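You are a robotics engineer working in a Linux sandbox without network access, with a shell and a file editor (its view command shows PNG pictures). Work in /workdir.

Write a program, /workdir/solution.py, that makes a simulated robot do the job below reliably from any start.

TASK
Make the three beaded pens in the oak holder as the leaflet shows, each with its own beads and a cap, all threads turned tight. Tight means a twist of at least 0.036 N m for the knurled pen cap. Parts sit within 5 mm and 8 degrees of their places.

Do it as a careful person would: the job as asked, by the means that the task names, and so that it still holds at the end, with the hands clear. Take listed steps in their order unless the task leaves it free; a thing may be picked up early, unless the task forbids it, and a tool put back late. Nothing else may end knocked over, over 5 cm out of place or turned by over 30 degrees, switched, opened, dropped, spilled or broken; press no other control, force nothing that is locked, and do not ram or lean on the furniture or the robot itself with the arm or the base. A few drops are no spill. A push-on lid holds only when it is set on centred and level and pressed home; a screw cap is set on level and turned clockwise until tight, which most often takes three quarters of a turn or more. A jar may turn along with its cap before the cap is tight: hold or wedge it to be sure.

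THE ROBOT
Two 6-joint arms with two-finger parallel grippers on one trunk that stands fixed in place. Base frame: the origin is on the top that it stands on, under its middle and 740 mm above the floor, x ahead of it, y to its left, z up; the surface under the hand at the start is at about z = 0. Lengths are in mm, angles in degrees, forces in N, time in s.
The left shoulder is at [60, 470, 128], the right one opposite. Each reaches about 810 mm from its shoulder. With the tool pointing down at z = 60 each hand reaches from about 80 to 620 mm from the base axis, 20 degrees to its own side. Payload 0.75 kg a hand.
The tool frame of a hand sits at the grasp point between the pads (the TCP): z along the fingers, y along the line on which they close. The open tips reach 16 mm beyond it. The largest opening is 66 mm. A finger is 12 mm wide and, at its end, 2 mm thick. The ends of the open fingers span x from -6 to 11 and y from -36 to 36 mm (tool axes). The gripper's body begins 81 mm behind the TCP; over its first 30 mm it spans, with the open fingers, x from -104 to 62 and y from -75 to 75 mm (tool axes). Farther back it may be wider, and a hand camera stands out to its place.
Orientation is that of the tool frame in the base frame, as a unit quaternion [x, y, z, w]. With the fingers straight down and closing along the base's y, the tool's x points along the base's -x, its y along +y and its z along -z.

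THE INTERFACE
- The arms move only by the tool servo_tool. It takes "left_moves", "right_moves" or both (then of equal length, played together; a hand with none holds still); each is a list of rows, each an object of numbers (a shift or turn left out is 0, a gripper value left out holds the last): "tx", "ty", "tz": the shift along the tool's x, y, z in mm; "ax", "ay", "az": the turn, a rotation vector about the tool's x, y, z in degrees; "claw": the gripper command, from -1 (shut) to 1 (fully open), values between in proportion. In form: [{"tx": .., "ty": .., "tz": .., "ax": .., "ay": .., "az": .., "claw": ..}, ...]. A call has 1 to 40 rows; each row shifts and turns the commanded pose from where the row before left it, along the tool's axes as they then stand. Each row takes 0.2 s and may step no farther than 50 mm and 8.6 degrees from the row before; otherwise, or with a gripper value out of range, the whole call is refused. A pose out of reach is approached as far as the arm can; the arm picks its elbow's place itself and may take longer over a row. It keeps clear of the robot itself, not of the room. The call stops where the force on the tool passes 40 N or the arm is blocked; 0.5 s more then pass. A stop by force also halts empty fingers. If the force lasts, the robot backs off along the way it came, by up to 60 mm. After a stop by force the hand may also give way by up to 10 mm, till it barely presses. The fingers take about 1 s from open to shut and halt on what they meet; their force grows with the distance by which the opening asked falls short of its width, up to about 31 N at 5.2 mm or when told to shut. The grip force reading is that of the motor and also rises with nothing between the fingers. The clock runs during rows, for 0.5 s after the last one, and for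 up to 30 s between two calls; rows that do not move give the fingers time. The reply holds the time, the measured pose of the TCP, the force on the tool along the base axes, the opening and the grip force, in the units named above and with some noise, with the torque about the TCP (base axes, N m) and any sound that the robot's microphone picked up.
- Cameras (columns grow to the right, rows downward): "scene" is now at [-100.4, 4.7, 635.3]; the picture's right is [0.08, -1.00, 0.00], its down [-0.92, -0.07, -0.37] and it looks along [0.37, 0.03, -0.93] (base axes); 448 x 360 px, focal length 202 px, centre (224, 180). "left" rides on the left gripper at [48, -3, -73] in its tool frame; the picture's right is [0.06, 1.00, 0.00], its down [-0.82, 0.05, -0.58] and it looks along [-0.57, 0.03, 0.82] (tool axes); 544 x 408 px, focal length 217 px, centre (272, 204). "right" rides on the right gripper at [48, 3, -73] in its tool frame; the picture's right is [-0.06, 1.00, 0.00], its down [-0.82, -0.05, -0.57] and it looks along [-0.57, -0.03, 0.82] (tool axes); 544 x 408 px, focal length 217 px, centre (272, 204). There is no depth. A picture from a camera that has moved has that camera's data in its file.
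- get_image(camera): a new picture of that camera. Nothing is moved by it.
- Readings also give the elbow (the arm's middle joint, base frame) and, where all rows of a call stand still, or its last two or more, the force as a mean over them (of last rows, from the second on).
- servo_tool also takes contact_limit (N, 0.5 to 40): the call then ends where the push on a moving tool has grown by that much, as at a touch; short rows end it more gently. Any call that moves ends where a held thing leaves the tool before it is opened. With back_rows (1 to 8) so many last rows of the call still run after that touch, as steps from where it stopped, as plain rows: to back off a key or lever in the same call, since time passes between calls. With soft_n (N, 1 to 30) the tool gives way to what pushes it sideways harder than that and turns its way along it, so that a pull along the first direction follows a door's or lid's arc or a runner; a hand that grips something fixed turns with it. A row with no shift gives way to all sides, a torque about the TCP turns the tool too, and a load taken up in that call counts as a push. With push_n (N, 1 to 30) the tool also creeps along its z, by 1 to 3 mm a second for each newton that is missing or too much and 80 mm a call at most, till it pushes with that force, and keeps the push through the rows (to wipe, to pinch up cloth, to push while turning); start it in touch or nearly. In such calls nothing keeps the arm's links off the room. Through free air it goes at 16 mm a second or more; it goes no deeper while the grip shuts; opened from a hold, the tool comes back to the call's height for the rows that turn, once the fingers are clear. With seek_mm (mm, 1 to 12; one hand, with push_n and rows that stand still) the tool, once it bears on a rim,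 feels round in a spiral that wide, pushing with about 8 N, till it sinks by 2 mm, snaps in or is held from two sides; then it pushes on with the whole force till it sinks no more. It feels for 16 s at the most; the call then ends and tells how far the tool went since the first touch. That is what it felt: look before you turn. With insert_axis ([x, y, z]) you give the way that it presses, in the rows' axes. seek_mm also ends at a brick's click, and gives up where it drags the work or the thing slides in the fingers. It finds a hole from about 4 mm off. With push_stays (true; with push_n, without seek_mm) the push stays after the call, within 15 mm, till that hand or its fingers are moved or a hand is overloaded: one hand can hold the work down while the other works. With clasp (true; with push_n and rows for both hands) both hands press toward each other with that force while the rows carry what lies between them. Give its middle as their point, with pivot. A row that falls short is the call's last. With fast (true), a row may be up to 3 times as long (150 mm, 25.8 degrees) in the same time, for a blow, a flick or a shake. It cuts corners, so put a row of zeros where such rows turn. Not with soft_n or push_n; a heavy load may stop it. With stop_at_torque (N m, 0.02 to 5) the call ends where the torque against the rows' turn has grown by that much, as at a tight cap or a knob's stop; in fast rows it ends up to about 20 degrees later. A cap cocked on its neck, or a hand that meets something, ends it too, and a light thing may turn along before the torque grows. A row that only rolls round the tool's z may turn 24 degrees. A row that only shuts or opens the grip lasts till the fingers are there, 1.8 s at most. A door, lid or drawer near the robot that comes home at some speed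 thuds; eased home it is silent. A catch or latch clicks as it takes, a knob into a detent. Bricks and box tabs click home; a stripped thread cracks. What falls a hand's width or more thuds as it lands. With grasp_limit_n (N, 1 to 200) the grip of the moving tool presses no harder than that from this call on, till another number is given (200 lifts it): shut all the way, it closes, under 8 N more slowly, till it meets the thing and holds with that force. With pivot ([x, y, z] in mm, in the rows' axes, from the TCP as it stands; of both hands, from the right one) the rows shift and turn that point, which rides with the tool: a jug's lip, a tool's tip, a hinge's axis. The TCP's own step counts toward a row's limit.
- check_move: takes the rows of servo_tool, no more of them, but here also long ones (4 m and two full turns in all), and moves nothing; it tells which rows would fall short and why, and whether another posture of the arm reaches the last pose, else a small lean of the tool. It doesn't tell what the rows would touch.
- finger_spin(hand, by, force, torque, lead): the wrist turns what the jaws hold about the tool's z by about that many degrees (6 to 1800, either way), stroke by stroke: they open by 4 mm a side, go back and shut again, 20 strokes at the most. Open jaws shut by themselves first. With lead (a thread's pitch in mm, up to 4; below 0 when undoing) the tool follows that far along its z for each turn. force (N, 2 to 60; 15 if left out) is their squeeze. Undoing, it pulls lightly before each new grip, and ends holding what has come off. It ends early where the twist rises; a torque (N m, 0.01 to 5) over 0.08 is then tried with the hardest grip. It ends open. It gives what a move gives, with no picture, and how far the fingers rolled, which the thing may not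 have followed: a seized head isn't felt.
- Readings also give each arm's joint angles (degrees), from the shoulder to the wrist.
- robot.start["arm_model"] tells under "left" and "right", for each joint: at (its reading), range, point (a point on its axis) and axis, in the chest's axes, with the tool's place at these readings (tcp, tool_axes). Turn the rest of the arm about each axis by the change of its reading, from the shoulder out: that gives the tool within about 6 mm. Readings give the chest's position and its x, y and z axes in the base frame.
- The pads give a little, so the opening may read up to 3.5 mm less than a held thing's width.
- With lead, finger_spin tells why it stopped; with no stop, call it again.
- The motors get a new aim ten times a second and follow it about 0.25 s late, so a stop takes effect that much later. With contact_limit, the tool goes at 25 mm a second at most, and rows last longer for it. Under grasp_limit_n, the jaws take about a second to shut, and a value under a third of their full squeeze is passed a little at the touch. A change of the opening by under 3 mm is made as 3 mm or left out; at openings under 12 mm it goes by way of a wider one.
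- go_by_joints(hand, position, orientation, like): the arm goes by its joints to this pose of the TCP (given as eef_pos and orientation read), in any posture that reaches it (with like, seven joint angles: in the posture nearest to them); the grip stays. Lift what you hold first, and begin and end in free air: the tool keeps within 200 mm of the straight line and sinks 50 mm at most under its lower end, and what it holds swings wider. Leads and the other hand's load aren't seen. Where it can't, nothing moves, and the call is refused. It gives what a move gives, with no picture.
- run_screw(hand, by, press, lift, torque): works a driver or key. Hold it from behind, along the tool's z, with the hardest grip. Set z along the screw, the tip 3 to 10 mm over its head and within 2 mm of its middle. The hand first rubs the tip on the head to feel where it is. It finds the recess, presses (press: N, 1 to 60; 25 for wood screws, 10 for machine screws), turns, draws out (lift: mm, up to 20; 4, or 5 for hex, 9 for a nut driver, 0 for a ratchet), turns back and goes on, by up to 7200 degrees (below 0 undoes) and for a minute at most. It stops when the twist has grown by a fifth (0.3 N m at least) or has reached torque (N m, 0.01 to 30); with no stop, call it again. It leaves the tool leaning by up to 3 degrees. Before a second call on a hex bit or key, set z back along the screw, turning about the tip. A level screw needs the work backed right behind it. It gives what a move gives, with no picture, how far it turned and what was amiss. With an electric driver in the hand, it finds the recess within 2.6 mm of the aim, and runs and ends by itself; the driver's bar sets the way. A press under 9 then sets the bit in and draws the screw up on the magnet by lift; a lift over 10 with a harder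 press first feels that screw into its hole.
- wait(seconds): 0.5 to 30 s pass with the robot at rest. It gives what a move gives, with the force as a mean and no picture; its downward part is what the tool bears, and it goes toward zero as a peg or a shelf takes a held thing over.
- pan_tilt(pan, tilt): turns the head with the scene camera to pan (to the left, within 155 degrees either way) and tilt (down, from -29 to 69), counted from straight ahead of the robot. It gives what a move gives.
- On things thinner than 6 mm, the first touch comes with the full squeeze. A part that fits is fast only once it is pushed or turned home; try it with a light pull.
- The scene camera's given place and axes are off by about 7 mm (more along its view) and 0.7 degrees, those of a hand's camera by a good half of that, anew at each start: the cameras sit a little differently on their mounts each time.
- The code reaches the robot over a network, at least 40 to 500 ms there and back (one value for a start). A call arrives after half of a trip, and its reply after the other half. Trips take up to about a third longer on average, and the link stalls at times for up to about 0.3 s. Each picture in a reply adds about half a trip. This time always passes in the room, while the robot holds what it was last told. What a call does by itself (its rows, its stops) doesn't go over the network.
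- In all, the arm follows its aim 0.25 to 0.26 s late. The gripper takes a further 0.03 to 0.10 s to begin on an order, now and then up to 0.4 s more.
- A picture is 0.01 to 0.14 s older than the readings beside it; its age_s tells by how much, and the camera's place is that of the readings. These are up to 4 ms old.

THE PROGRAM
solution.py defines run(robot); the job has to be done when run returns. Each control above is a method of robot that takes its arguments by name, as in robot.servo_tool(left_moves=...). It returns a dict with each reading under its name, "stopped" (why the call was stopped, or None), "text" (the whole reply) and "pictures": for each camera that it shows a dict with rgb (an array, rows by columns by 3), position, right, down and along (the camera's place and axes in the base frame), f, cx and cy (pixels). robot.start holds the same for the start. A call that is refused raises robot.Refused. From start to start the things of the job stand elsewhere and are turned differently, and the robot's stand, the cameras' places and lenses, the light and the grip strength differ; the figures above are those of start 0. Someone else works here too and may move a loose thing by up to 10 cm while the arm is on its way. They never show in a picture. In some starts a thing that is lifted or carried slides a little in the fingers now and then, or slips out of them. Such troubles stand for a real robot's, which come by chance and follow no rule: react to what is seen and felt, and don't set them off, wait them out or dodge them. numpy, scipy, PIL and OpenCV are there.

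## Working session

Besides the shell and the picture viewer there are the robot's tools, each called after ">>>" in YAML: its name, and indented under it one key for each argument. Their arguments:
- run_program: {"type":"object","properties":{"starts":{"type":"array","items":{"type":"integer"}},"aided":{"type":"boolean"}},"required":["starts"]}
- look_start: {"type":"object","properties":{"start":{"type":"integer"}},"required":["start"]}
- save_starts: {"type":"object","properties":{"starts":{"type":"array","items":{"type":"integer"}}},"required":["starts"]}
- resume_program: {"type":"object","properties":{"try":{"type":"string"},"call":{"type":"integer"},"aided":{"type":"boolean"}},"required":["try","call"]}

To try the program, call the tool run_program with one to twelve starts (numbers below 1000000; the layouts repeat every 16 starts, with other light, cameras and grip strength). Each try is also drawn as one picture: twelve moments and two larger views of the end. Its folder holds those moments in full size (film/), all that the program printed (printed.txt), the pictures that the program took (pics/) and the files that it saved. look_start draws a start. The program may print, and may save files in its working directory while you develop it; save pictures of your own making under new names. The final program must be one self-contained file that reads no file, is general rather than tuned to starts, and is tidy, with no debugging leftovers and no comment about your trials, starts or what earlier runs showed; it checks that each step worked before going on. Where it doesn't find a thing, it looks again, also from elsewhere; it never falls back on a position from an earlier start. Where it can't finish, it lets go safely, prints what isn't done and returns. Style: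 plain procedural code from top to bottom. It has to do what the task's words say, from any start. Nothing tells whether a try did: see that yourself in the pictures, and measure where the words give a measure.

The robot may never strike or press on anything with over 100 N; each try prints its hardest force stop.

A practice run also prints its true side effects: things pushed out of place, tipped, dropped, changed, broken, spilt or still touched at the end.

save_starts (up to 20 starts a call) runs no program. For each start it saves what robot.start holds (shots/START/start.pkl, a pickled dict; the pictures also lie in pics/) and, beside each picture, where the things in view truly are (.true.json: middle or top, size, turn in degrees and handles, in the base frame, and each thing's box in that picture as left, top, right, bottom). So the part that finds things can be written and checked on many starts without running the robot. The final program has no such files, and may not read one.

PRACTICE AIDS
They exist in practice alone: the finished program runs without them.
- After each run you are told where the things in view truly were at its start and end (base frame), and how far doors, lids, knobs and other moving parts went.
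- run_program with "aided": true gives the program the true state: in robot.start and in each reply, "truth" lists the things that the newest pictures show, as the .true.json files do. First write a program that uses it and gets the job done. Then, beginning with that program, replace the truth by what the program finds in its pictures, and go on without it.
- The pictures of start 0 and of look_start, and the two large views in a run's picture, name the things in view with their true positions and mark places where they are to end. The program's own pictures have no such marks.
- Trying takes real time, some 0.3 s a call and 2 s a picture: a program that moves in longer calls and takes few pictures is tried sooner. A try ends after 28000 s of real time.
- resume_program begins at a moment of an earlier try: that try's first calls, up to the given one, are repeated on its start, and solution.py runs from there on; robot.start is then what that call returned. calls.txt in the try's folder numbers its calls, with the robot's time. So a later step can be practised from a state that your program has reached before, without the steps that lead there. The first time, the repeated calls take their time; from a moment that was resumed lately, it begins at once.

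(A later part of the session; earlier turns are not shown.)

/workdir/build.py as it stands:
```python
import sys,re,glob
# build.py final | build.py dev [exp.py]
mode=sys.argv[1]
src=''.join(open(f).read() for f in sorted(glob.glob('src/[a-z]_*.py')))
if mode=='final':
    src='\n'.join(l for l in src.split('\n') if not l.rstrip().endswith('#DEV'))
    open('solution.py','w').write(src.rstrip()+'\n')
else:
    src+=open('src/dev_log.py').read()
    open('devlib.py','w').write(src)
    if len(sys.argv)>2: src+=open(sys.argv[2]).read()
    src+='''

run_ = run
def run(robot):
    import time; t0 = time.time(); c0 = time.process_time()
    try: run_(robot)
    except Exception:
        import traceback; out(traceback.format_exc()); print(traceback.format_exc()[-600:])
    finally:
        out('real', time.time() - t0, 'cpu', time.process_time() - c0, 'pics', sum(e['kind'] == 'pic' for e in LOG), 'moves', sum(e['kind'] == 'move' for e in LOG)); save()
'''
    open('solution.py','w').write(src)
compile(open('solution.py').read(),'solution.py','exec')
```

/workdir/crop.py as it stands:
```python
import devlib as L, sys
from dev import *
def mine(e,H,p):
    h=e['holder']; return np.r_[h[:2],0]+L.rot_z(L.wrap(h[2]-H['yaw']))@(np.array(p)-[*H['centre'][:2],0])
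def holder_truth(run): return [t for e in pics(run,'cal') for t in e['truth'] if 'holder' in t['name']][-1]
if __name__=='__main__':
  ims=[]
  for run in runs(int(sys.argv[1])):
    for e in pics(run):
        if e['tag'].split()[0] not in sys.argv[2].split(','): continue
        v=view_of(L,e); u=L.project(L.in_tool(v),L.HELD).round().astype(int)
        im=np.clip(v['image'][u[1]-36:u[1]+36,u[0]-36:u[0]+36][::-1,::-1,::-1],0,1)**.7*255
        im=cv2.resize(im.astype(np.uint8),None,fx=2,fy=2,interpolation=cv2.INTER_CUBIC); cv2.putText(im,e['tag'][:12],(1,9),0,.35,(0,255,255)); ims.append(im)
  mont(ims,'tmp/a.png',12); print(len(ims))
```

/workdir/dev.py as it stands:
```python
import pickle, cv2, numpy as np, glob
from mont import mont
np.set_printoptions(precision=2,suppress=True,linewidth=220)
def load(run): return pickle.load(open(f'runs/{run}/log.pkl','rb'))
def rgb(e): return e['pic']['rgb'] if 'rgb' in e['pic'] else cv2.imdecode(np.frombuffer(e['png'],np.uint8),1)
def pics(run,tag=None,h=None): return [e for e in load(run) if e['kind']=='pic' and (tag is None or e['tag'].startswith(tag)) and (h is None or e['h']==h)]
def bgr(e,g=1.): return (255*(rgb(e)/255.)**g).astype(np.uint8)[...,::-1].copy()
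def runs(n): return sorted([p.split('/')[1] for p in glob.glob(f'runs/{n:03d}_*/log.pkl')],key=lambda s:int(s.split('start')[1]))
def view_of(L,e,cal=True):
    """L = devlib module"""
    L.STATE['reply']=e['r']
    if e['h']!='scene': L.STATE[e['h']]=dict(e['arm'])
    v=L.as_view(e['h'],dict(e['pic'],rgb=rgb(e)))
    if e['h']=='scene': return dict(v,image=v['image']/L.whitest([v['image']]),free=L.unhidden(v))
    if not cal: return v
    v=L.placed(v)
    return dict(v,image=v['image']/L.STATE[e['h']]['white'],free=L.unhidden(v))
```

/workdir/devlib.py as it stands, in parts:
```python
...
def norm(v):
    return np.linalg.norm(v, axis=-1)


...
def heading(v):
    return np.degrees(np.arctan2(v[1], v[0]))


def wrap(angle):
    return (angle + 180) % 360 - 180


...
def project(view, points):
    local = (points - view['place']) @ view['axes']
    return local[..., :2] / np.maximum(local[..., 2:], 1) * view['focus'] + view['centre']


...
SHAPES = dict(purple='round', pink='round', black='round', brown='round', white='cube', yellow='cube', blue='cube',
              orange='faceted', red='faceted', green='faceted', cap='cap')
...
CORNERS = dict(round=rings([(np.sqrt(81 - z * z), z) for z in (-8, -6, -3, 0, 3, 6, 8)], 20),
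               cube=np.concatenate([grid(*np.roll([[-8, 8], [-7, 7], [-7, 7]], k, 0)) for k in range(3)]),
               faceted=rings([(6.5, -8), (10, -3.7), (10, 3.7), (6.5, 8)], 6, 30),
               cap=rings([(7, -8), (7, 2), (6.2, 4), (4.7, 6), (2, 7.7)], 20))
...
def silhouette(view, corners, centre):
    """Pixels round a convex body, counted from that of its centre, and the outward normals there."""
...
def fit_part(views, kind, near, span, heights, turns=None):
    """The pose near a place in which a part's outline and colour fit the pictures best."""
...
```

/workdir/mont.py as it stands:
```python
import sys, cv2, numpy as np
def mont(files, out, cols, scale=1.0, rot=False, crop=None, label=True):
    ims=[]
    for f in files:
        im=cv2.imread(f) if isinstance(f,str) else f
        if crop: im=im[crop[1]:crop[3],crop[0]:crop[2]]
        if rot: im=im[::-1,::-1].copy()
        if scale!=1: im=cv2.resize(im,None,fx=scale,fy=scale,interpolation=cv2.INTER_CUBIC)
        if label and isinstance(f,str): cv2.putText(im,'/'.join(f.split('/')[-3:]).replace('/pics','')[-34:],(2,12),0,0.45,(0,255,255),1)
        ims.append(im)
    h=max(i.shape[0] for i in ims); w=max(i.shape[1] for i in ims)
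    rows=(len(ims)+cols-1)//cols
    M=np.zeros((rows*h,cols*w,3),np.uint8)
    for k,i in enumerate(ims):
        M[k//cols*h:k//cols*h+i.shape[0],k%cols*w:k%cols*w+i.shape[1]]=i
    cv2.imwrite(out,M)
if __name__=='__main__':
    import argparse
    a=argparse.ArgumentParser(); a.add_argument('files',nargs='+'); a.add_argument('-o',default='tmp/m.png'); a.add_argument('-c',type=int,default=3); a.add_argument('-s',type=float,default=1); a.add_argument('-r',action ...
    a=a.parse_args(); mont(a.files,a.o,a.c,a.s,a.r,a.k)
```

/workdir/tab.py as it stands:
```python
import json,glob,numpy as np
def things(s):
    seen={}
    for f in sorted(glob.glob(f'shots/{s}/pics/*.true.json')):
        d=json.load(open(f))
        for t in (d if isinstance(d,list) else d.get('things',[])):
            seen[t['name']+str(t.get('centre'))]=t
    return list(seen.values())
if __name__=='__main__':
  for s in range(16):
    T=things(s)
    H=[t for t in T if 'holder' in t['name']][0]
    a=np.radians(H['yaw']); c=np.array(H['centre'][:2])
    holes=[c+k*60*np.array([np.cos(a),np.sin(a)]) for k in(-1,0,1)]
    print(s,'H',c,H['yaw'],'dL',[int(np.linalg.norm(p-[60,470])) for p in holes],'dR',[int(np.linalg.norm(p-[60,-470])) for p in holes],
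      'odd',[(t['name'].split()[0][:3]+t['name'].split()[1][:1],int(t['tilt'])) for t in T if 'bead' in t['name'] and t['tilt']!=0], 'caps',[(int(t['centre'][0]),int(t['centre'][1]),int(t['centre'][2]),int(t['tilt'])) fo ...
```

View /workdir/start0/pics/000_scene.png

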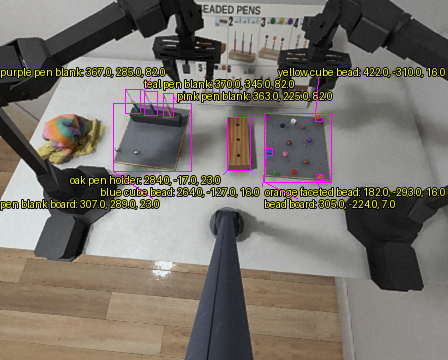

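```bash
cd /workdir && python build.py dev && ls runs | tail -12 && cat > t6.py <<'E'
import devlib as L, sys, time
from dev import *
from crop import mine, holder_truth
def groups(run):
    G=[];last=None
    for e in pics(run):
        w=e['tag'].split()
        if not w or w[0] not in('top','near','side'): continue
        if w[0]=='top' and last!='top': G.append(dict(name=' '.join(w[1:]),top=[],near=[],side=[]))
        if not G: continue
        G[-1][w[0]].append(e); last=w[0]
    return G
if __name__=='__main__':
  for run in runs(21):
    H=holder_truth(run)
    for g in groups(run):
        print(run,g['name'],len(g['top']),len(g['near']),len(g['side']),end=' | ')
    print()
  print(g['near'][0]['truth'][:3])
E
python t6.py | cut -c1-700
```

```text
019_start14
019_start4
019_start9
020_start12
020_start8
021_start1
021_start13
021_start15
021_start3
021_start5
021_start6
021_start7
021_start1 knurled pen cap 2 1 0 | 021_start1 knurled pen cap 2 1 3 | 021_start1 knurled pen cap 2 1 0 | 021_start1 purple round bead 2 1 0 | 021_start1 white cube bead 2 1 0 | 021_start1 orange faceted bead 2 1 0 | 021_start1 yellow cube bead 2 1 0 | 021_start1 red faceted bead 2 1 0 | 021_start1 black round bead 2 1 2 | 021_start1 green faceted bead 2 1 0 | 021_start1 pink round bead 2 1 0 | 021_start1 blue cube bead 2 1 0 | 
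021_start3 knurled pen cap 2 1 3 | 021_start3 knurled pen cap 2 1 0 | 021_start3 knurled pen cap 2 1 0 | 021_start3 purple round bead 2 1 0 | 021_start3 white cube bead 2 1 0 | 021_start3 orange faceted bead 2 1 0 | 021_start3 yellow cube bead 2 1 0 | 021_start3 red faceted bead 2 1 0 | 021_start3 black round bead 2 1 2 | 021_start3 green faceted bead 2 1 0 | 021_start3 pink round bead 2 1 0 | 021_start3 blue cube bead 2 1 0 | 
021_start5 knurled pen cap 2 1 0 | 021_start5 knurled pen cap 2 1 0 | 021_start5 knurled pen cap 2 1 0 | 021_start5 purple round bead 2 1 0 | 021_start5 white cube bead 2 1 0 | 021_start5 yellow cube bead 2 1 2 | 021_start5 red faceted bead 2 1 0 | 021_start5 black round bead 2 1 2 | 021_start5 green faceted bead 2 1 0 | 021_start5 pink round bead 2 1 0 | 021_start5 blue cube bead 2 1 0 | 021_start5 orange faceted bead 2 1 0 | 
021_start6 knurled pen cap 2 1 3 | 021_start6 knurled pen cap 2 1 0 | 021_start6 knurled pen cap 2 1 0 | 021_start6 purple round bead 2 1 0 | 021_start6 white cube bead 2 1 0 | 021_start6 orange faceted bead 2 1 0 | 021_start6 yellow cube bead 2 1 0 | 021_start6 red faceted bead 2 1 2 | 021_start6 black round bead 2 1 2 | 021_start6 green faceted bead 2 1 0 | 021_start6 pink round bead 2 1 0 | 021_start6 blue cube bead 2 1 0 | 
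021_start7 knurled pen cap 2 1 0 | 021_start7 knurled pen cap 2 1 0 | 021_start7 knurled pen cap 2 1 0 | 021_start7 purple round bead 2 1 0 | 021_start7 white cube bead 2 1 0 | 021_start7 orange faceted bead 2 1 0 | 021_start7 yellow cube bead 2 1 2 | 021_start7 red faceted bead 2 1 2 | 021_start7 black round bead 2 1 2 | 021_start7 pink round bead 2 1 0 | 021_start7 blue cube bead 2 1 0 | 021_start7 green faceted bead 2 1 0 | 
021_start13 knurled pen cap 2 1 0 | 021_start13 knurled pen cap 2 1 0 | 021_start13 knurled pen cap 2 1 0 | 021_start13 purple round bead 2 1 2 | 021_start13 white cube bead 2 1 2 | 021_start13 orange faceted bead 2 1 0 | 021_start13 yellow cube bead 2 1 2 | 021_start13 red faceted bead 2 1 0 | 021_start13 black round bead 2 1 2 | 021_start13 green faceted bead 2 1 0 | 021_start13 blue cube bead 2 1 0 | 021_start13 pink round bead 2 1 0 | 
021_start15 knurled pen cap 2 1 0 | 021_start15 knurled pen cap 2 1 0 | 021_start15 knurled pen cap 2 1 0 | 021_start15 purple round bead 2 1 0 | 021_start15 white cube bead 2 1 0 | 021_start15 orange faceted bead 2 1 2 | 021_start15 yellow cube bead 2 1 0 | 021_start15 red faceted bead 2 1 0 | 021_start15 black round bead 2 1 2 | 021_start15 pink round bead 2 1 0 | 021_start15 blue cube bead 2 1 0 | 021_start15 green faceted bead 2 1 0 | 
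[{'name': 'oak pen holder', 'centre': [403.0, 31.0, 23.0], 'size': [190.0, 70.0, 45.0], 'yaw': -10.0, 'tilt': 0, 'foot_top_z': [0.0, 45.0]}, {'name': 'pink pen blank', 'centre': [405.0, 270.0, 82.0], 'size': [12.0, 12.0, 138.0], 'yaw': -90.0, 'tilt': 0, 'foot_top_z': [13.0, 151.0]}, {'name': 'purple round bead', 'centre': [310.0, -225.0, 16.0], 'size': [18.0, 18.0, 16.0], 'yaw': -57.0, 'tilt': 0, 'foot_top_z': [8.0, 24.0]}]
```

```bash
cd /workdir && python crop.py 21 near
```

```text
84
```

View /workdir/tmp/a.png

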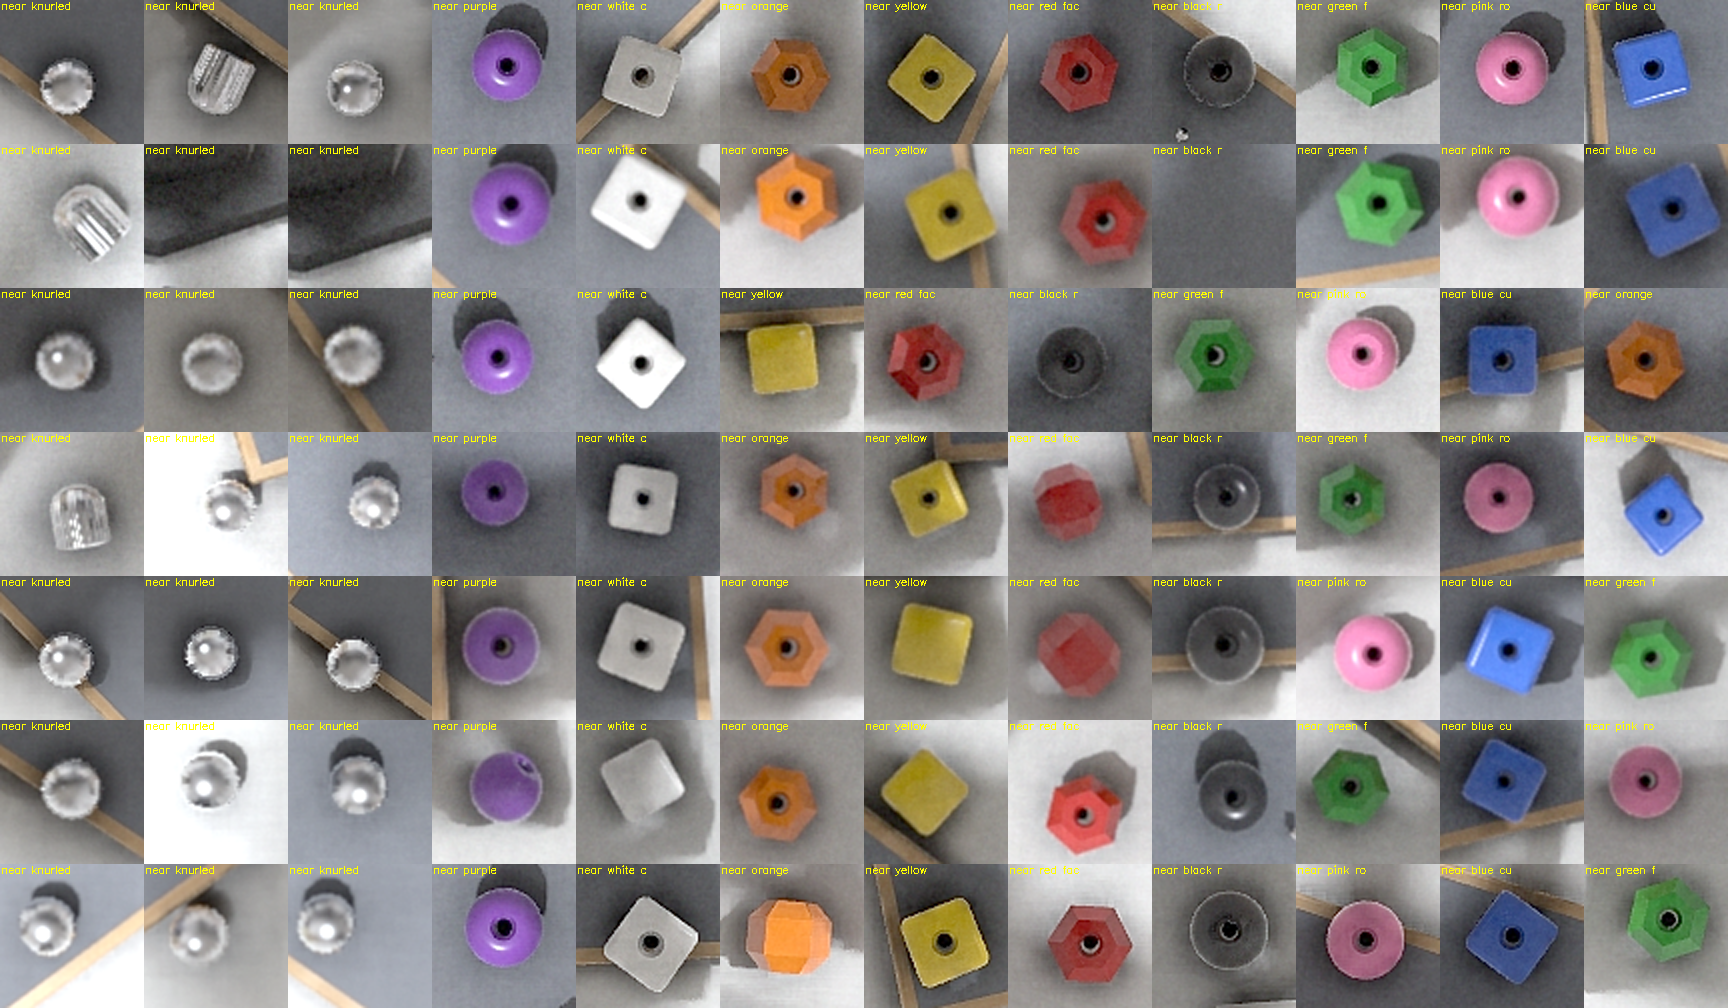

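```bash
cd /workdir && cat > t7.py <<'E'
import devlib as L, sys, time
from dev import *
from crop import mine, holder_truth
from t6 import groups
def draw(v,part,r=36,z=2):
    c=L.project(v,part['centre']); u=c.round().astype(int)
    im=np.pad(np.clip(v['image'],0,1),((r,r),(r,r),(0,0)))[u[1]:u[1]+2*r,u[0]:u[0]+2*r][...,::-1]**.7*255
    im=cv2.resize(im.astype(np.uint8),None,fx=z,fy=z,interpolation=cv2.INTER_CUBIC)
    f=lambda p:tuple(((p-u+r+.5)*z-.5).round().astype(int))
    rim,_=L.silhouette(v,L.CORNERS[L.SHAPES[part['kind']]]@part['axes'].T,part['centre'])
    for p in rim[::2]: cv2.circle(im,f(c+p),0,(0,255,0),-1)
    if 'hole' in part:
        h=part['hole']*np.sign(part['hole']@(v['place']-part['centre']))
        cv2.circle(im,f(L.project(v,part['centre']+7.5*h)),1,(0,255,255),-1)
    return im
if __name__=='__main__':
  ims=[];rng=np.random.default_rng(0)
  for run in runs(21):
    H=holder_truth(run)
    for g in groups(run):
        kind='cap' if 'cap' in g['name'] else g['name'].split()[0]
        V=[view_of(L,e) for e in g['top']]; N=view_of(L,g['near'][0])
        guess=N['tool'][0]+N['tool'][1]@L.HELD-14*L.UP
        T=[t for t in g['near'][0]['truth'] if t['name']==g['name']]
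        if not T: print(run,kind,'gone'); continue
        t=min(T,key=lambda t:L.norm(mine(g['near'][0],H,t['centre'])-guess)); p=mine(g['near'][0],H,t['centre'])
        t0=time.time(); part=L.fit_part(V,kind,p+rng.uniform(-4,4,3),8,[8,12,16,20]); dt=time.time()-t0
        p3=L.fit_part(V+[N],kind,part['centre'],2,part['centre'][2]+np.arange(-3,4,1.5))
        print(run[4:],kind.ljust(6),'tilt',int(t['tilt']),'e',(part['centre']-p).round(1),(p3['centre']-part['centre']).round(1),'cl %.2f co %.2f'%(part['clear'],part['colour']),'ax',part['axes'][:,2].round(1),'yaw',int(L.wrap(L.heading(part['axes'][:,1])-t['yaw'])%(90 if 'cube' in g['name'] else 60)),'%.1fs'%dt)
        ims.append(draw(V[0],part)); ims.append(draw(N,p3))
  mont(ims,'tmp/a.png',12)
E
python t7.py
```

```text
start1 cap    tilt 0 e [-3.4 -1.4  1.8] [ 0.4 -0.2  1.8] cl 1.24 co 0.99 ax [0. 0. 1.] yaw 25 0.2s
start1 cap    tilt 90 e [-3.1 -1.8  1. ] [ 0.1  0.2 -0.4] cl 1.23 co 1.00 ax [-1.  -0.1  0. ] yaw 1 0.2s
start1 cap    tilt 0 e [-3.1 -2.5  0.2] [ 0.  -0.1 -0.6] cl 0.92 co 0.99 ax [0. 0. 1.] yaw 33 0.2s
start1 purple tilt 0 e [ 0.7 -1.3  0.2] [-0.1 -0.1  0.9] cl 0.91 co 1.00 ax [0. 0. 1.] yaw 41 0.1s
start1 white  tilt 0 e [-0.5 -1.   1. ] [ 0.1 -0.1 -0.2] cl 1.06 co 1.00 ax [0. 0. 1.] yaw 0 0.1s
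start1 orange tilt 0 e [-0.2 -0.6  0.8] [ 0.  -0.1  0. ] cl 1.05 co 0.95 ax [0. 0. 1.] yaw 1 0.1s
start1 yellow tilt 0 e [-0.3 -0.2  1.6] [ 0.1 -0.2 -0.8] cl 1.26 co 1.00 ax [0. 0. 1.] yaw 0 0.1s
start1 red    tilt 0 e [ 0.1 -0.6  1. ] [0.1 0.1 0. ] cl 1.07 co 1.00 ax [0. 0. 1.] yaw 0 0.1s
start1 black  tilt 0 e [-0.4 -0.1  2.6] [-0.1 -0.2 -0.8] cl 0.93 co 1.00 ax [0. 0. 1.] yaw 19 0.0s
start1 green  tilt 0 e [ 1.  -1.5  5.6] [ 0.   0.  -0.2] cl 0.95 co 0.99 ax [0. 0. 1.] yaw 0 0.1s
start1 pink   tilt 0 e [ 0.8 -0.5  2.4] [-0.1 -0.1  0. ] cl 1.16 co 1.00 ax [0. 0. 1.] yaw 28 0.1s
start1 blue   tilt 0 e [ 1.1 -0.6  1.2] [-0.1  0.  -0.3] cl 1.05 co 1.00 ax [0. 0. 1.] yaw 88 0.1s
start3 cap    tilt 90 e [-5.5 -2.9  3.4] [ 2.1  0.2 -3.2] cl 0.65 co 0.99 ax [0. 0. 1.] yaw 45 0.2s
start3 cap    tilt 90 e [-2.2 -6.   4.6] [ 0.6 -1.5  1.7] cl 0.78 co 1.00 ax [1.  0.1 0. ] yaw 1 0.2s
start3 cap    tilt 90 e [-1.2 -7.4  6.6] [0. 0. 0.] cl 0.77 co 1.00 ax [1.  0.2 0. ] yaw 4 0.2s
start3 purple tilt 0 e [ 1.9 -1.3 -1. ] [-0.4  0.   0. ] cl 0.83 co 1.00 ax [0. 0. 1.] yaw 6 0.1s
start3 white  tilt 0 e [ 4.3 -1.1 -0.2] [-0.1  0.  -0.2] cl 1.24 co 1.00 ax [0. 0. 1.] yaw 0 0.1s
start3 orange tilt 0 e [ 4.3 -1.9 -2.2] [ 0.   0.3 -0.8] cl 1.02 co 0.98 ax [0. 0. 1.] yaw 0 0.1s
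start3 yellow tilt 0 e [ 3.5  1.1 -0.2] [ 0.  -0.1  0. ] cl 1.13 co 1.00 ax [0. 0. 1.] yaw 0 0.1s
start3 red    tilt 180 e [ 3.5 -2.2 -1.2] [ 0.   0.1 -0.3] cl 1.05 co 1.00 ax [0. 0. 1.] yaw 58 0.1s
start3 black  tilt 0 e [ 1.7  1.6 -8. ] [-0.7  0.6  1.6] cl 0.44 co 0.94 ax [0. 0. 1.] yaw 55 0.0s
start3 green  tilt 0 e [ 2.2 -1.6 -2.2] [ 0.1 -0.1 -0.4] cl 0.89 co 1.00 ax [0. 0. 1.] yaw 59 0.1s
start3 pink   tilt 0 e [ 4.5 -0.9 -0.4] [ 0.2  0.  -0.6] cl 0.84 co 0.99 ax [0. 0. 1.] yaw 49 0.1s
start3 blue   tilt 0 e [ 3.1 -0.1 -2.2] [0.1 0.1 0.4] cl 0.93 co 1.00 ax [0. 0. 1.] yaw 0 0.1s
start5 cap    tilt 0 e [-1.  -0.2  2. ] [0.  0.  0.5] cl 1.22 co 1.00 ax [0. 0. 1.] yaw 57 0.2s
start5 cap    tilt 0 e [-1.1 -0.   0.8] [-0.1  0.1  0.4] cl 1.09 co 1.00 ax [0. 0. 1.] yaw 5 0.2s
start5 cap    tilt 0 e [-1.6  0.7  3.2] [0.1 0.  0.6] cl 1.21 co 1.00 ax [0. 0. 1.] yaw 5 0.2s
start5 purple tilt 0 e [ 0.2 -0.4 -1. ] [0.  0.1 0.6] cl 0.89 co 1.00 ax [0. 0. 1.] yaw 51 0.1s
start5 white  tilt 0 e [-0.3  0.8  1.2] [0.  0.  0.1] cl 1.26 co 1.00 ax [0. 0. 1.] yaw 0 0.1s
start5 yellow tilt 90 e [ 0.1 -1.4 -3.2] [-0.1  0.2 -0.1] cl 1.14 co 0.97 ax [0. 0. 1.] yaw 30 0.1s
start5 red    tilt 0 e [-1.6  1.1  3. ] [ 0.   0.  -0.2] cl 1.03 co 1.00 ax [0. 0. 1.] yaw 0 0.1s
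start5 black  tilt 0 e [-0.8 -0.3  2. ] [ 0.  -0.2  0.4] cl 0.89 co 1.00 ax [0. 0. 1.] yaw 37 0.1s
start5 green  tilt 0 e [-2.   1.4  0.6] [ 1.1 -0.5  5.4] cl 1.05 co 0.99 ax [0. 0. 1.] yaw 58 0.1s
start5 pink   tilt 180 e [0.2 0.3 0.2] [ 0.2 -0.2  0. ] cl 0.84 co 0.99 ax [0. 0. 1.] yaw 40 0.1s
start5 blue   tilt 0 e [-0.8 -1.3 -2.4] [ 0.1  0.5 -1.1] cl 0.99 co 1.00 ax [0. 0. 1.] yaw 0 0.1s
start5 orange tilt 0 e [-1.6  0.7  1. ] [ 0.5 -0.2  0.4] cl 1.17 co 1.00 ax [0. 0. 1.] yaw 0 0.1s
start6 cap    tilt 90 e [-3.1 -2.8 -1.6] [ 0.3 -0.1  0.6] cl 1.03 co 1.00 ax [1.  0.2 0. ] yaw 59 0.2s
start6 cap    tilt 0 e [-1.2 -4.4 -3.2] [-2.   1.8  2.8] cl 0.76 co 0.95 ax [0. 0. 1.] yaw 22 0.2s
start6 cap    tilt 0 e [-3.2 -1.6  4. ] [0.1 0.  0.2] cl 0.89 co 1.00 ax [0. 0. 1.] yaw 32 0.2s
start6 purple tilt 0 e [-2.3 -1.3 -2.4] [ 0.2  0.2 -0.8] cl 0.83 co 1.00 ax [0. 0. 1.] yaw 18 0.1s
start6 white  tilt 0 e [-2.2  0.3 -2. ] [0. 0. 0.] cl 1.23 co 1.00 ax [0. 0. 1.] yaw 0 0.1s
start6 orange tilt 180 e [-1.7  0.7  0.2] [ 0.1 -0.2  0.4] cl 0.96 co 0.95 ax [0. 0. 1.] yaw 59 0.2s
start6 yellow tilt 0 e [-3.1 -1.1  0.8] [-0.2  0.  -2.8] cl 0.95 co 1.00 ax [0. 0. 1.] yaw 88 0.1s
start6 red    tilt 90 e [-3.5  0.4 -1.2] [0.  0.1 0.4] cl 1.02 co 1.00 ax [1.  0.1 0. ] yaw 59 0.2s
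start6 black  tilt 0 e [-2.9 -1.4  2.8] [-0.2  0.1 -0.4] cl 0.92 co 0.99 ax [0. 0. 1.] yaw 8 0.1s
start6 green  tilt 180 e [-2.7 -0.2  2.8] [-0.4  0.4 -1.7] cl 0.87 co 0.91 ax [0. 0. 1.] yaw 59 0.1s
start6 pink   tilt 0 e [-3.  -1.1 -1.6] [-0.1  0.1 -0.4] cl 1.06 co 0.99 ax [0. 0. 1.] yaw 25 0.1s
start6 blue   tilt 0 e [-2.2 -0.2 -1.6] [ 0.  -0.1  0.6] cl 1.06 co 1.00 ax [0. 0. 1.] yaw 0 0.1s
start7 cap    tilt 0 e [-2.9 -1.2  4. ] [ 0.1  0.  -2.1] cl 1.01 co 1.00 ax [0. 0. 1.] yaw 21 0.2s
start7 cap    tilt 0 e [-2.2 -0.8  2. ] [-0.1  0.  -0.4] cl 1.14 co 1.00 ax [0. 0. 1.] yaw 55 0.2s
start7 cap    tilt 0 e [-3.8 -0.7  0.6] [-0.1  0.   0.5] cl 1.14 co 0.97 ax [0. 0. 1.] yaw 11 0.2s
start7 purple tilt 0 e [ 0.  -0.9  3.2] [-0.2 -0.2  0.8] cl 0.97 co 0.99 ax [0. 0. 1.] yaw 33 0.1s
start7 white  tilt 0 e [-0.   0.  -0.8] [0.  0.  0.2] cl 1.25 co 1.00 ax [0. 0. 1.] yaw 89 0.1s
start7 orange tilt 0 e [ 0.2 -0.2 -1. ] [ 0.2 -0.1  0.8] cl 0.99 co 0.95 ax [0. 0. 1.] yaw 59 0.1s
start7 yellow tilt 90 e [-0.2 -0.7 -2.2] [0.  0.1 0.1] cl 1.06 co 0.98 ax [0. 0. 1.] yaw 0 0.1s
start7 red    tilt 90 e [ 0.4 -0.9 -3.6] [-0.2  0.1  2.3] cl 0.84 co 1.00 ax [0.9 0.4 0. ] yaw 23 0.1s
start7 black  tilt 0 e [-0.5 -0.8  4.6] [-0.2  0.   0.2] cl 0.85 co 0.98 ax [0. 0. 1.] yaw 23 0.0s
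start7 pink   tilt 0 e [-0.1 -0.7  1.6] [0.1 0.  0.2] cl 0.82 co 1.00 ax [0. 0. 1.] yaw 13 0.1s
start7 blue   tilt 0 e [-0.1 -0.7 -1.4] [-0.1  0.   0. ] cl 1.08 co 1.00 ax [0. 0. 1.] yaw 89 0.1s
start7 green  tilt 0 e [-0.  -1.1  3.2] [0.1 0.1 0.8] cl 0.92 co 1.00 ax [0. 0. 1.] yaw 59 0.2s
start13 cap    tilt 0 e [0.1 1.2 3. ] [ 0.2 -0.2  0.7] cl 1.25 co 1.00 ax [0. 0. 1.] yaw 20 0.2s
start13 cap    tilt 0 e [ 4.8 -1.6 -3.2] [-2.3  2.1  6.2] cl 0.82 co 1.00 ax [0. 0. 1.] yaw 36 0.2s
start13 cap    tilt 0 e [ 1.4  0.5 -4.4] [ 0.2 -0.2  1.1] cl 0.87 co 1.00 ax [0. 0. 1.] yaw 39 0.2s
start13 purple tilt 120 e [-1.3 -0.1 -1.8] [-0.2  0.1  0.7] cl 0.91 co 1.00 ax [0. 0. 1.] yaw 19 0.1s
start13 white  tilt 90 e [-2.7 -1.3 -1.4] [-0.1 -0.1  0.1] cl 0.89 co 0.99 ax [0. 0. 1.] yaw 0 0.1s
start13 orange tilt 0 e [-3.4  1.7  1. ] [ 0.3  0.1 -0.8] cl 1.02 co 0.94 ax [0. 0. 1.] yaw 1 0.1s
start13 yellow tilt 90 e [-1.6 -1.   0.6] [ 0.1  0.1 -0.2] cl 1.06 co 1.00 ax [0. 0. 1.] yaw 0 0.1s
start13 red    tilt 0 e [-2.9 -0.   1.2] [-0.8  1.1 -0.8] cl 0.99 co 1.00 ax [0.9 0.5 0. ] yaw 45 0.1s
start13 black  tilt 0 e [-3.1  0.5 -0.6] [ 0.1 -0.3  0.3] cl 1.02 co 1.00 ax [0. 0. 1.] yaw 34 0.0s
start13 green  tilt 0 e [-3.3  0.4  0.6] [ 0.1  0.2 -0.2] cl 1.00 co 1.00 ax [0. 0. 1.] yaw 59 0.1s
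start13 blue   tilt 0 e [-2.5 -0.8 -1. ] [ 0.   0.1 -0.2] cl 1.05 co 1.00 ax [0. 0. 1.] yaw 89 0.1s
start13 pink   tilt 180 e [-3.3 -0.9  0.2] [0.3 0.2 0. ] cl 0.83 co 1.00 ax [0. 0. 1.] yaw 46 0.1s
start15 cap    tilt 0 e [5.7 2.8 3.2] [-0.2 -0.3 -1.3] cl 0.84 co 1.00 ax [0. 0. 1.] yaw 23 0.2s
start15 cap    tilt 0 e [4.  3.2 1.4] [ 0.1 -0.1  0.2] cl 0.73 co 1.00 ax [0. 0. 1.] yaw 18 0.2s
start15 cap    tilt 0 e [ 4.1  3.5 -0.4] [ 2.7 -1.1  2.2] cl 0.66 co 1.00 ax [-0.9  0.3  0. ] yaw 14 0.2s
start15 purple tilt 0 e [ 1.5 -0.8  0.2] [0.1 0.1 0.8] cl 0.94 co 1.00 ax [0. 0. 1.] yaw 28 0.1s
start15 white  tilt 0 e [1.3 0.8 1.6] [ 0.  -0.1 -0.2] cl 1.19 co 1.00 ax [0. 0. 1.] yaw 0 0.1s
start15 orange tilt 90 e [ 0.7 -0.2 -2.2] [-0.1  0.2  0.4] cl 1.06 co 0.89 ax [1.  0.2 0. ] yaw 57 0.1s
start15 yellow tilt 0 e [2.2 0.7 1. ] [ 0.   0.  -0.2] cl 1.22 co 1.00 ax [0. 0. 1.] yaw 89 0.1s
start15 red    tilt 0 e [ 2.8 -0.9  1.8] [-0.1  0.   0.2] cl 1.14 co 1.00 ax [0. 0. 1.] yaw 59 0.2s
start15 black  tilt 180 e [0.4 1.6 1.4] [-0.2  0.  -0.4] cl 1.09 co 1.00 ax [0. 0. 1.] yaw 14 0.1s
start15 pink   tilt 0 e [ 1.  -0.6  0.6] [-0.1  0.  -1. ] cl 1.00 co 1.00 ax [0. 0. 1.] yaw 29 0.1s
start15 blue   tilt 0 e [ 0.6 -0.3  1. ] [0.  0.  0.2] cl 1.10 co 1.00 ax [0. 0. 1.] yaw 89 0.1s
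start15 green  tilt 0 e [ 3.  -1.3  1.6] [-0.2  0.1  0.1] cl 0.97 co 0.97 ax [0. 0. 1.] yaw 58 0.1s
```

View /workdir/tmp/a.png

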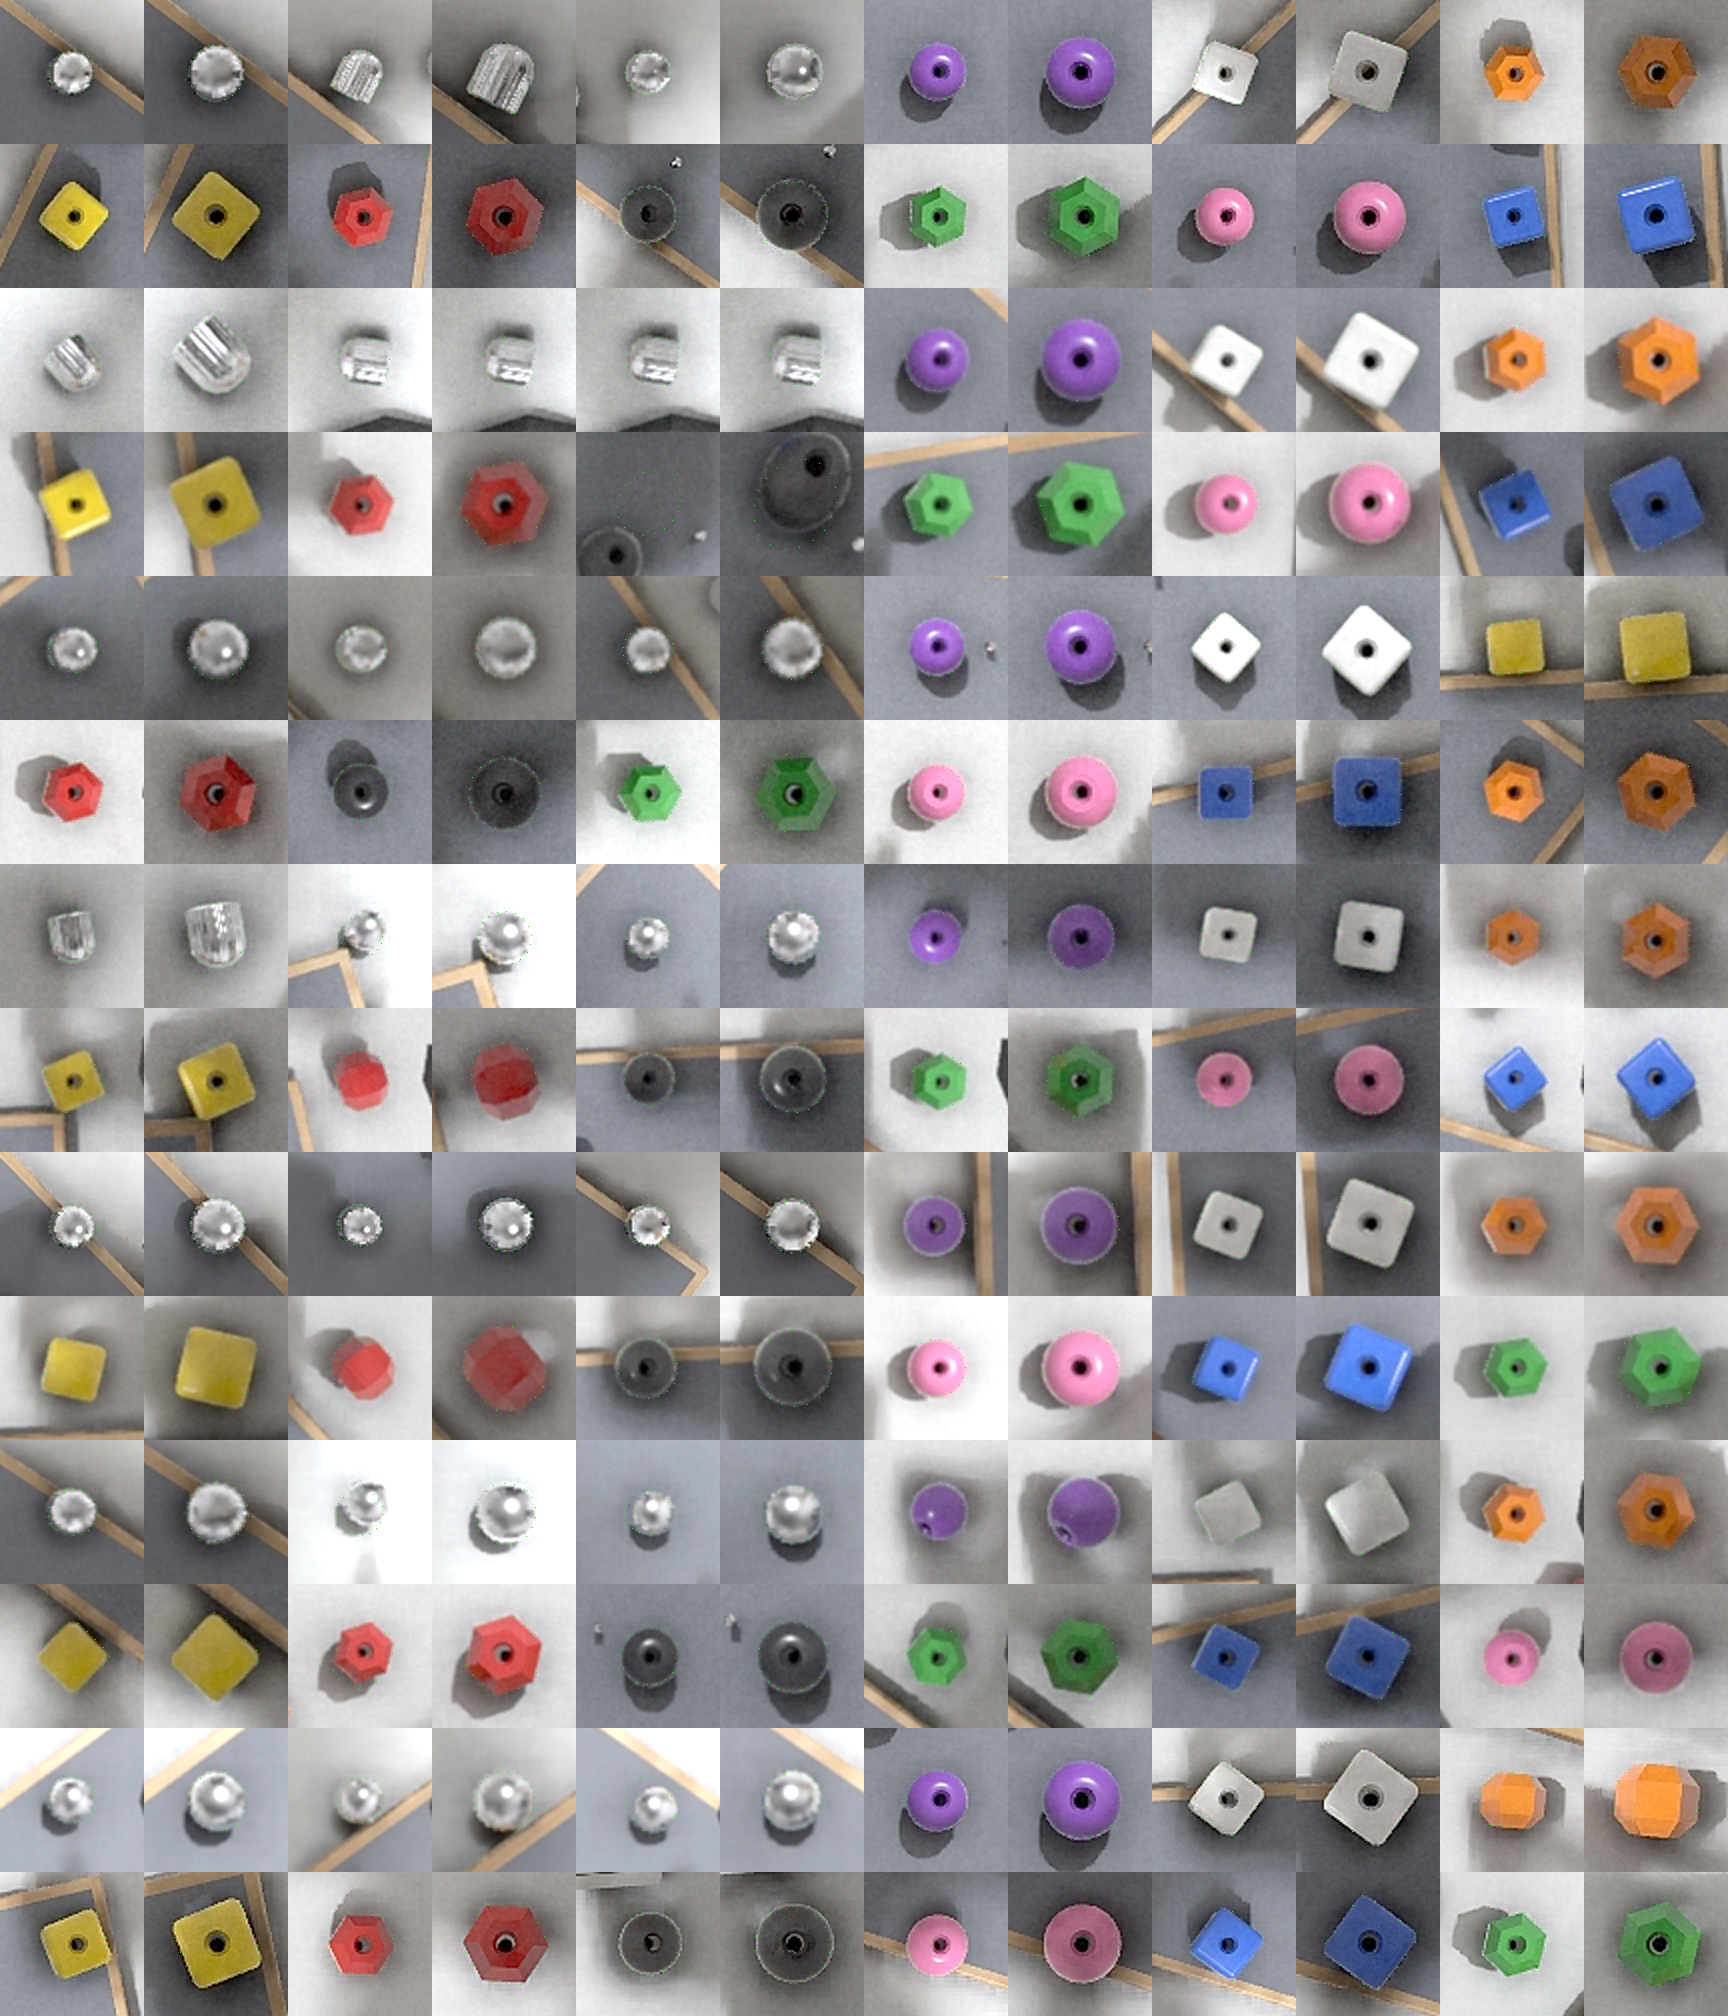

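```bash
cd /workdir && grep -h "text:" runs/0*/out.txt | sed 's/^ *[0-9.]* *text://' | cut -c1-330 | awk '{k=substr($0,1,25); if(!(k in s)){s[k]=1; print}}' | head -12; grep -v "text:" runs/021_start3/out.txt | cut -c1-250 | head -20; python tab.py | cut -c1-260
```

```text
 right joints allow a turn about the tool's z of: [180.0, -170.0]
 left joints allow a turn about the tool's z of: [220.0, -130.0]
 right hand out of reach, approached as far as the arm can: row 1 (row 1: the arm can't take that pose from this posture; short by 0.0 mm and 3.0 degrees)
 heard: thud | fingers rolled: 0.0 | strokes: 1 | stopped: the grip shut on nothing
 fingers rolled: 0.0 | strokes: 0 | stopped: the jaws are shut, and hold nothing
 fingers rolled: 19.0 | strokes: 2 | stopped: the twist at the wrist rose to the torque asked for
 fingers rolled: 27.0 | strokes: 2 | stopped: the twist at the wrist rose to the torque asked for
 fingers rolled: 16.0 | strokes: 2 | stopped: the twist at the wrist rose to the torque asked for
 fingers rolled: 1.0 | strokes: 2 | stopped: the twist at the wrist rose to the torque asked for
 fingers rolled: 2.0 | strokes: 3 | stopped: the twist at the wrist rose to the torque asked for
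 fingers rolled: 17.0 | strokes: 2 | stopped: the twist at the wrist rose to the torque asked for
 fingers rolled: 3.0 | strokes: 3 | stopped: the arm has no room for the strokes
  10.3 scene holder [321.  54. 170.] 1.4 [('oak pen holder', [321.0, 45.0, 23.0], 169.0, 0)]
  96.1 adjust [324.32  48.18 169.06] 0.47 123.33 [-0.76  0.23 -0.04  0.08  0.65 -1.55] [ 0.05 -0.36 -0.15] [ 43.96  -3.89 -71.69] [-1.02 -0.05 -0.39] [ 1.1   0.27 -0.61 -1.47 -1.89 -0.22] [-0.06  0.36 -2.64] [ 42.7   -1.86 -65.69] [-1.14 -0.06 -0.64]
  96.1 [321.0, 45.0, 23.0] 169.0 {'clutter 3': [253.0, 582.0, 0.0, 69.0, 86.0, 20.0, 95.0]}
 130.3 left 3
 205.7 right 9
 293.2 real 151.83 cpu 4.81 pics 76 moves 81
0 H [284. -17.] -175.0 dL [559, 536, 518] dR [538, 505, 476] odd [] caps [] 10
1 H [346.  15.] 55.0 dL [563, 537, 517] dR [503, 563, 622] odd [] caps [(197, 250, 16, 0), (177, 298, 7, 90)] 9
2 H [271. -31.] 178.0 dL [571, 543, 521] dR [514, 487, 466] odd [] caps [(254, 242, 16, 0), (258, 178, 16, 0)] 9
3 H [321.  45.] 169.0 dL [541, 498, 460] dR [596, 577, 563] odd [('redf', 180)] caps [(121, 339, 7, 90)] 11
4 H [380.  21.] 155.0 dL [604, 551, 500] dR [597, 586, 580] odd [('blar', 180)] caps [(255, 305, 16, 0)] 8
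5 H [333. -11.] -41.0 dL [496, 553, 609] dR [547, 534, 526] odd [('yelc', 90), ('pinr', 180)] caps [(269, 157, 16, 0), (244, 265, 16, 0)] 9
6 H [370.  -7.] 61.0 dL [599, 568, 543] dR [497, 557, 617] odd [('redf', 90)] caps [(246, 306, 16, 0), (211, 348, 8, 0)] 7
7 H [314. -65.] -160.0 dL [600, 592, 589] dR [526, 478, 432] odd [('yelc', 90), ('redf', 90)] caps [(241, 156, 16, 0), (282, 164, 16, 0), (241, 281, 16, 0)] 8
8 H [283.  47.] -174.0 dL [503, 478, 459] dR [594, 563, 536] odd [('purr', 140), ('redf', 90), ('bluc', 90)] caps [(263, 260, 16, 0)] 11
9 H [283. -85.] 26.0 dL [605, 598, 596] dR [396, 444, 495] odd [('bluc', 90)] caps [] 11
10 H [258.  94.] -139.0 dL [415, 424, 442] dR [650, 597, 546] odd [] caps [(215, 435, 16, 0)] 11
11 H [300.  75.] -58.0 dL [402, 462, 522] dR [631, 595, 563] odd [('pinr', 180)] caps [(284, 266, 16, 0)] 9
12 H [327.  53.] -23.0 dL [446, 495, 545] dR [586, 587, 594] odd [('whic', 90)] caps [(217, 356, 16, 0), (221, 409, 16, 0)] 10
13 H [383.  60.] -36.0 dL [464, 521, 579] dR [628, 620, 618] odd [('purr', 120), ('yelc', 90), ('pinr', 180)] caps [(250, 290, 16, 0)] 8
14 H [261.  51.] -45.0 dL [408, 464, 521] dR [585, 558, 536] odd [] caps [(247, 287, 16, 0), (231, 204, 16, 0), (279, 384, 16, 0)] 9
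15 H [403.  31.] -10.0 dL [514, 557, 603] dR [584, 607, 634] odd [('blar', 180)] caps [(230, 375, 16, 0), (259, 423, 16, 0)] 9
```

```bash
cd /workdir && grep -h "text:" runs/02[01]*/out.txt | cut -c1-330 | head -5; python - <<'E'
from dev import *
import pickle
for r in ['013_start0']:
    L=load(r); print(len(L)); print([ (i,e.get('tag'),e.get('h')) for i,e in enumerate(L) if e.get('kind')=='pic'][:60])
E
cat v.py; sed -n 1,12p runs/013_start0/calls.txt | cut -c1-200
```

```text
 204.2    text: left hand out of reach, approached as far as the arm can: row 29 (row 29: the arm would meet the robot's body; short by 8.0 mm and 0.0 degrees)
 231.8    text: the right upper arm leant on something, up to 32 N | hardest press of base, trunk or arm so far: 32 N
 233.3    text: the right upper arm leant on something, up to 45 N | hardest press of base, trunk or arm so far: 45 N | stops so far: 1 | stopped in row 3 (right hand): the arm was blocked (upper arm on something outside); the commanded pose is now the measured one
 237.0    text: hardest press of base, trunk or arm so far: 45 N | stops so far: 1
 238.6    text: hardest press of base, trunk or arm so far: 45 N | stops so far: 1
45
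[(1, 'survey', 'left'), (3, 'survey', 'left'), (4, '', 'scene'), (8, 'side', 'right'), (11, 'side', 'right'), (13, 'cap', 'left'), (17, 'cap', 'left'), (19, 'cap', 'left'), (21, 'cap', 'left'), (23, 'cap', 'left'), (25, 'held', 'left'), (36, 'over', 'left'), (37, 'side', 'right'), (39, 'in', 'left'), (40, 'side', 'right'), (43, 'in', 'left'), (44, 'side', 'right')]
import sys
from dev import *
import argparse
a=argparse.ArgumentParser(); a.add_argument('run'); a.add_argument('-t',nargs='*'); a.add_argument('-H'); a.add_argument('-c',type=int,default=3); a.add_argument('-s',type=float,default=1); a.add_argument('-k',type=int,nargs=4); a.add_argument('-i',type=int,nargs='*'); a.add_argument('-g',type=float,default=1.); a.add_argument('-n',type=int,nargs=2)
a=a.parse_args()
P=[(i,e) for i,e in enumerate(pics(a.run)) if (not a.t or any(e['tag'].startswith(t) for t in a.t)) and (not a.H or e['h']==a.H) and (not a.i or i in a.i)]
if a.n: P=P[a.n[0]:a.n[1]]
ims=[]
for i,e in P:
    im=bgr(e,a.g)
    if e['h']!='scene': im=im[::-1,::-1].copy()
    if a.k: im=im[a.k[1]:a.k[3],a.k[0]:a.k[2]]
    im=cv2.resize(im,None,fx=a.s,fy=a.s,interpolation=cv2.INTER_CUBIC)
    cv2.putText(im,f"{i} {e['h'][0]} {e['tag']}",(2,12),0,.45,(0,255,255)); ims.append(im)
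mont(ims,'tmp/m.png',a.c)
1 3.4 s servo_tool
2 5.1 s servo_tool
3 8.0 s servo_tool
4 9.9 s servo_tool
5 11.9 s servo_tool
6 13.8 s servo_tool
7 14.3 s get_image
8 16.9 s servo_tool
9 19.5 s servo_tool
10 19.9 s get_image
11 22.5 s servo_tool
12 25.7 s servo_tool
```

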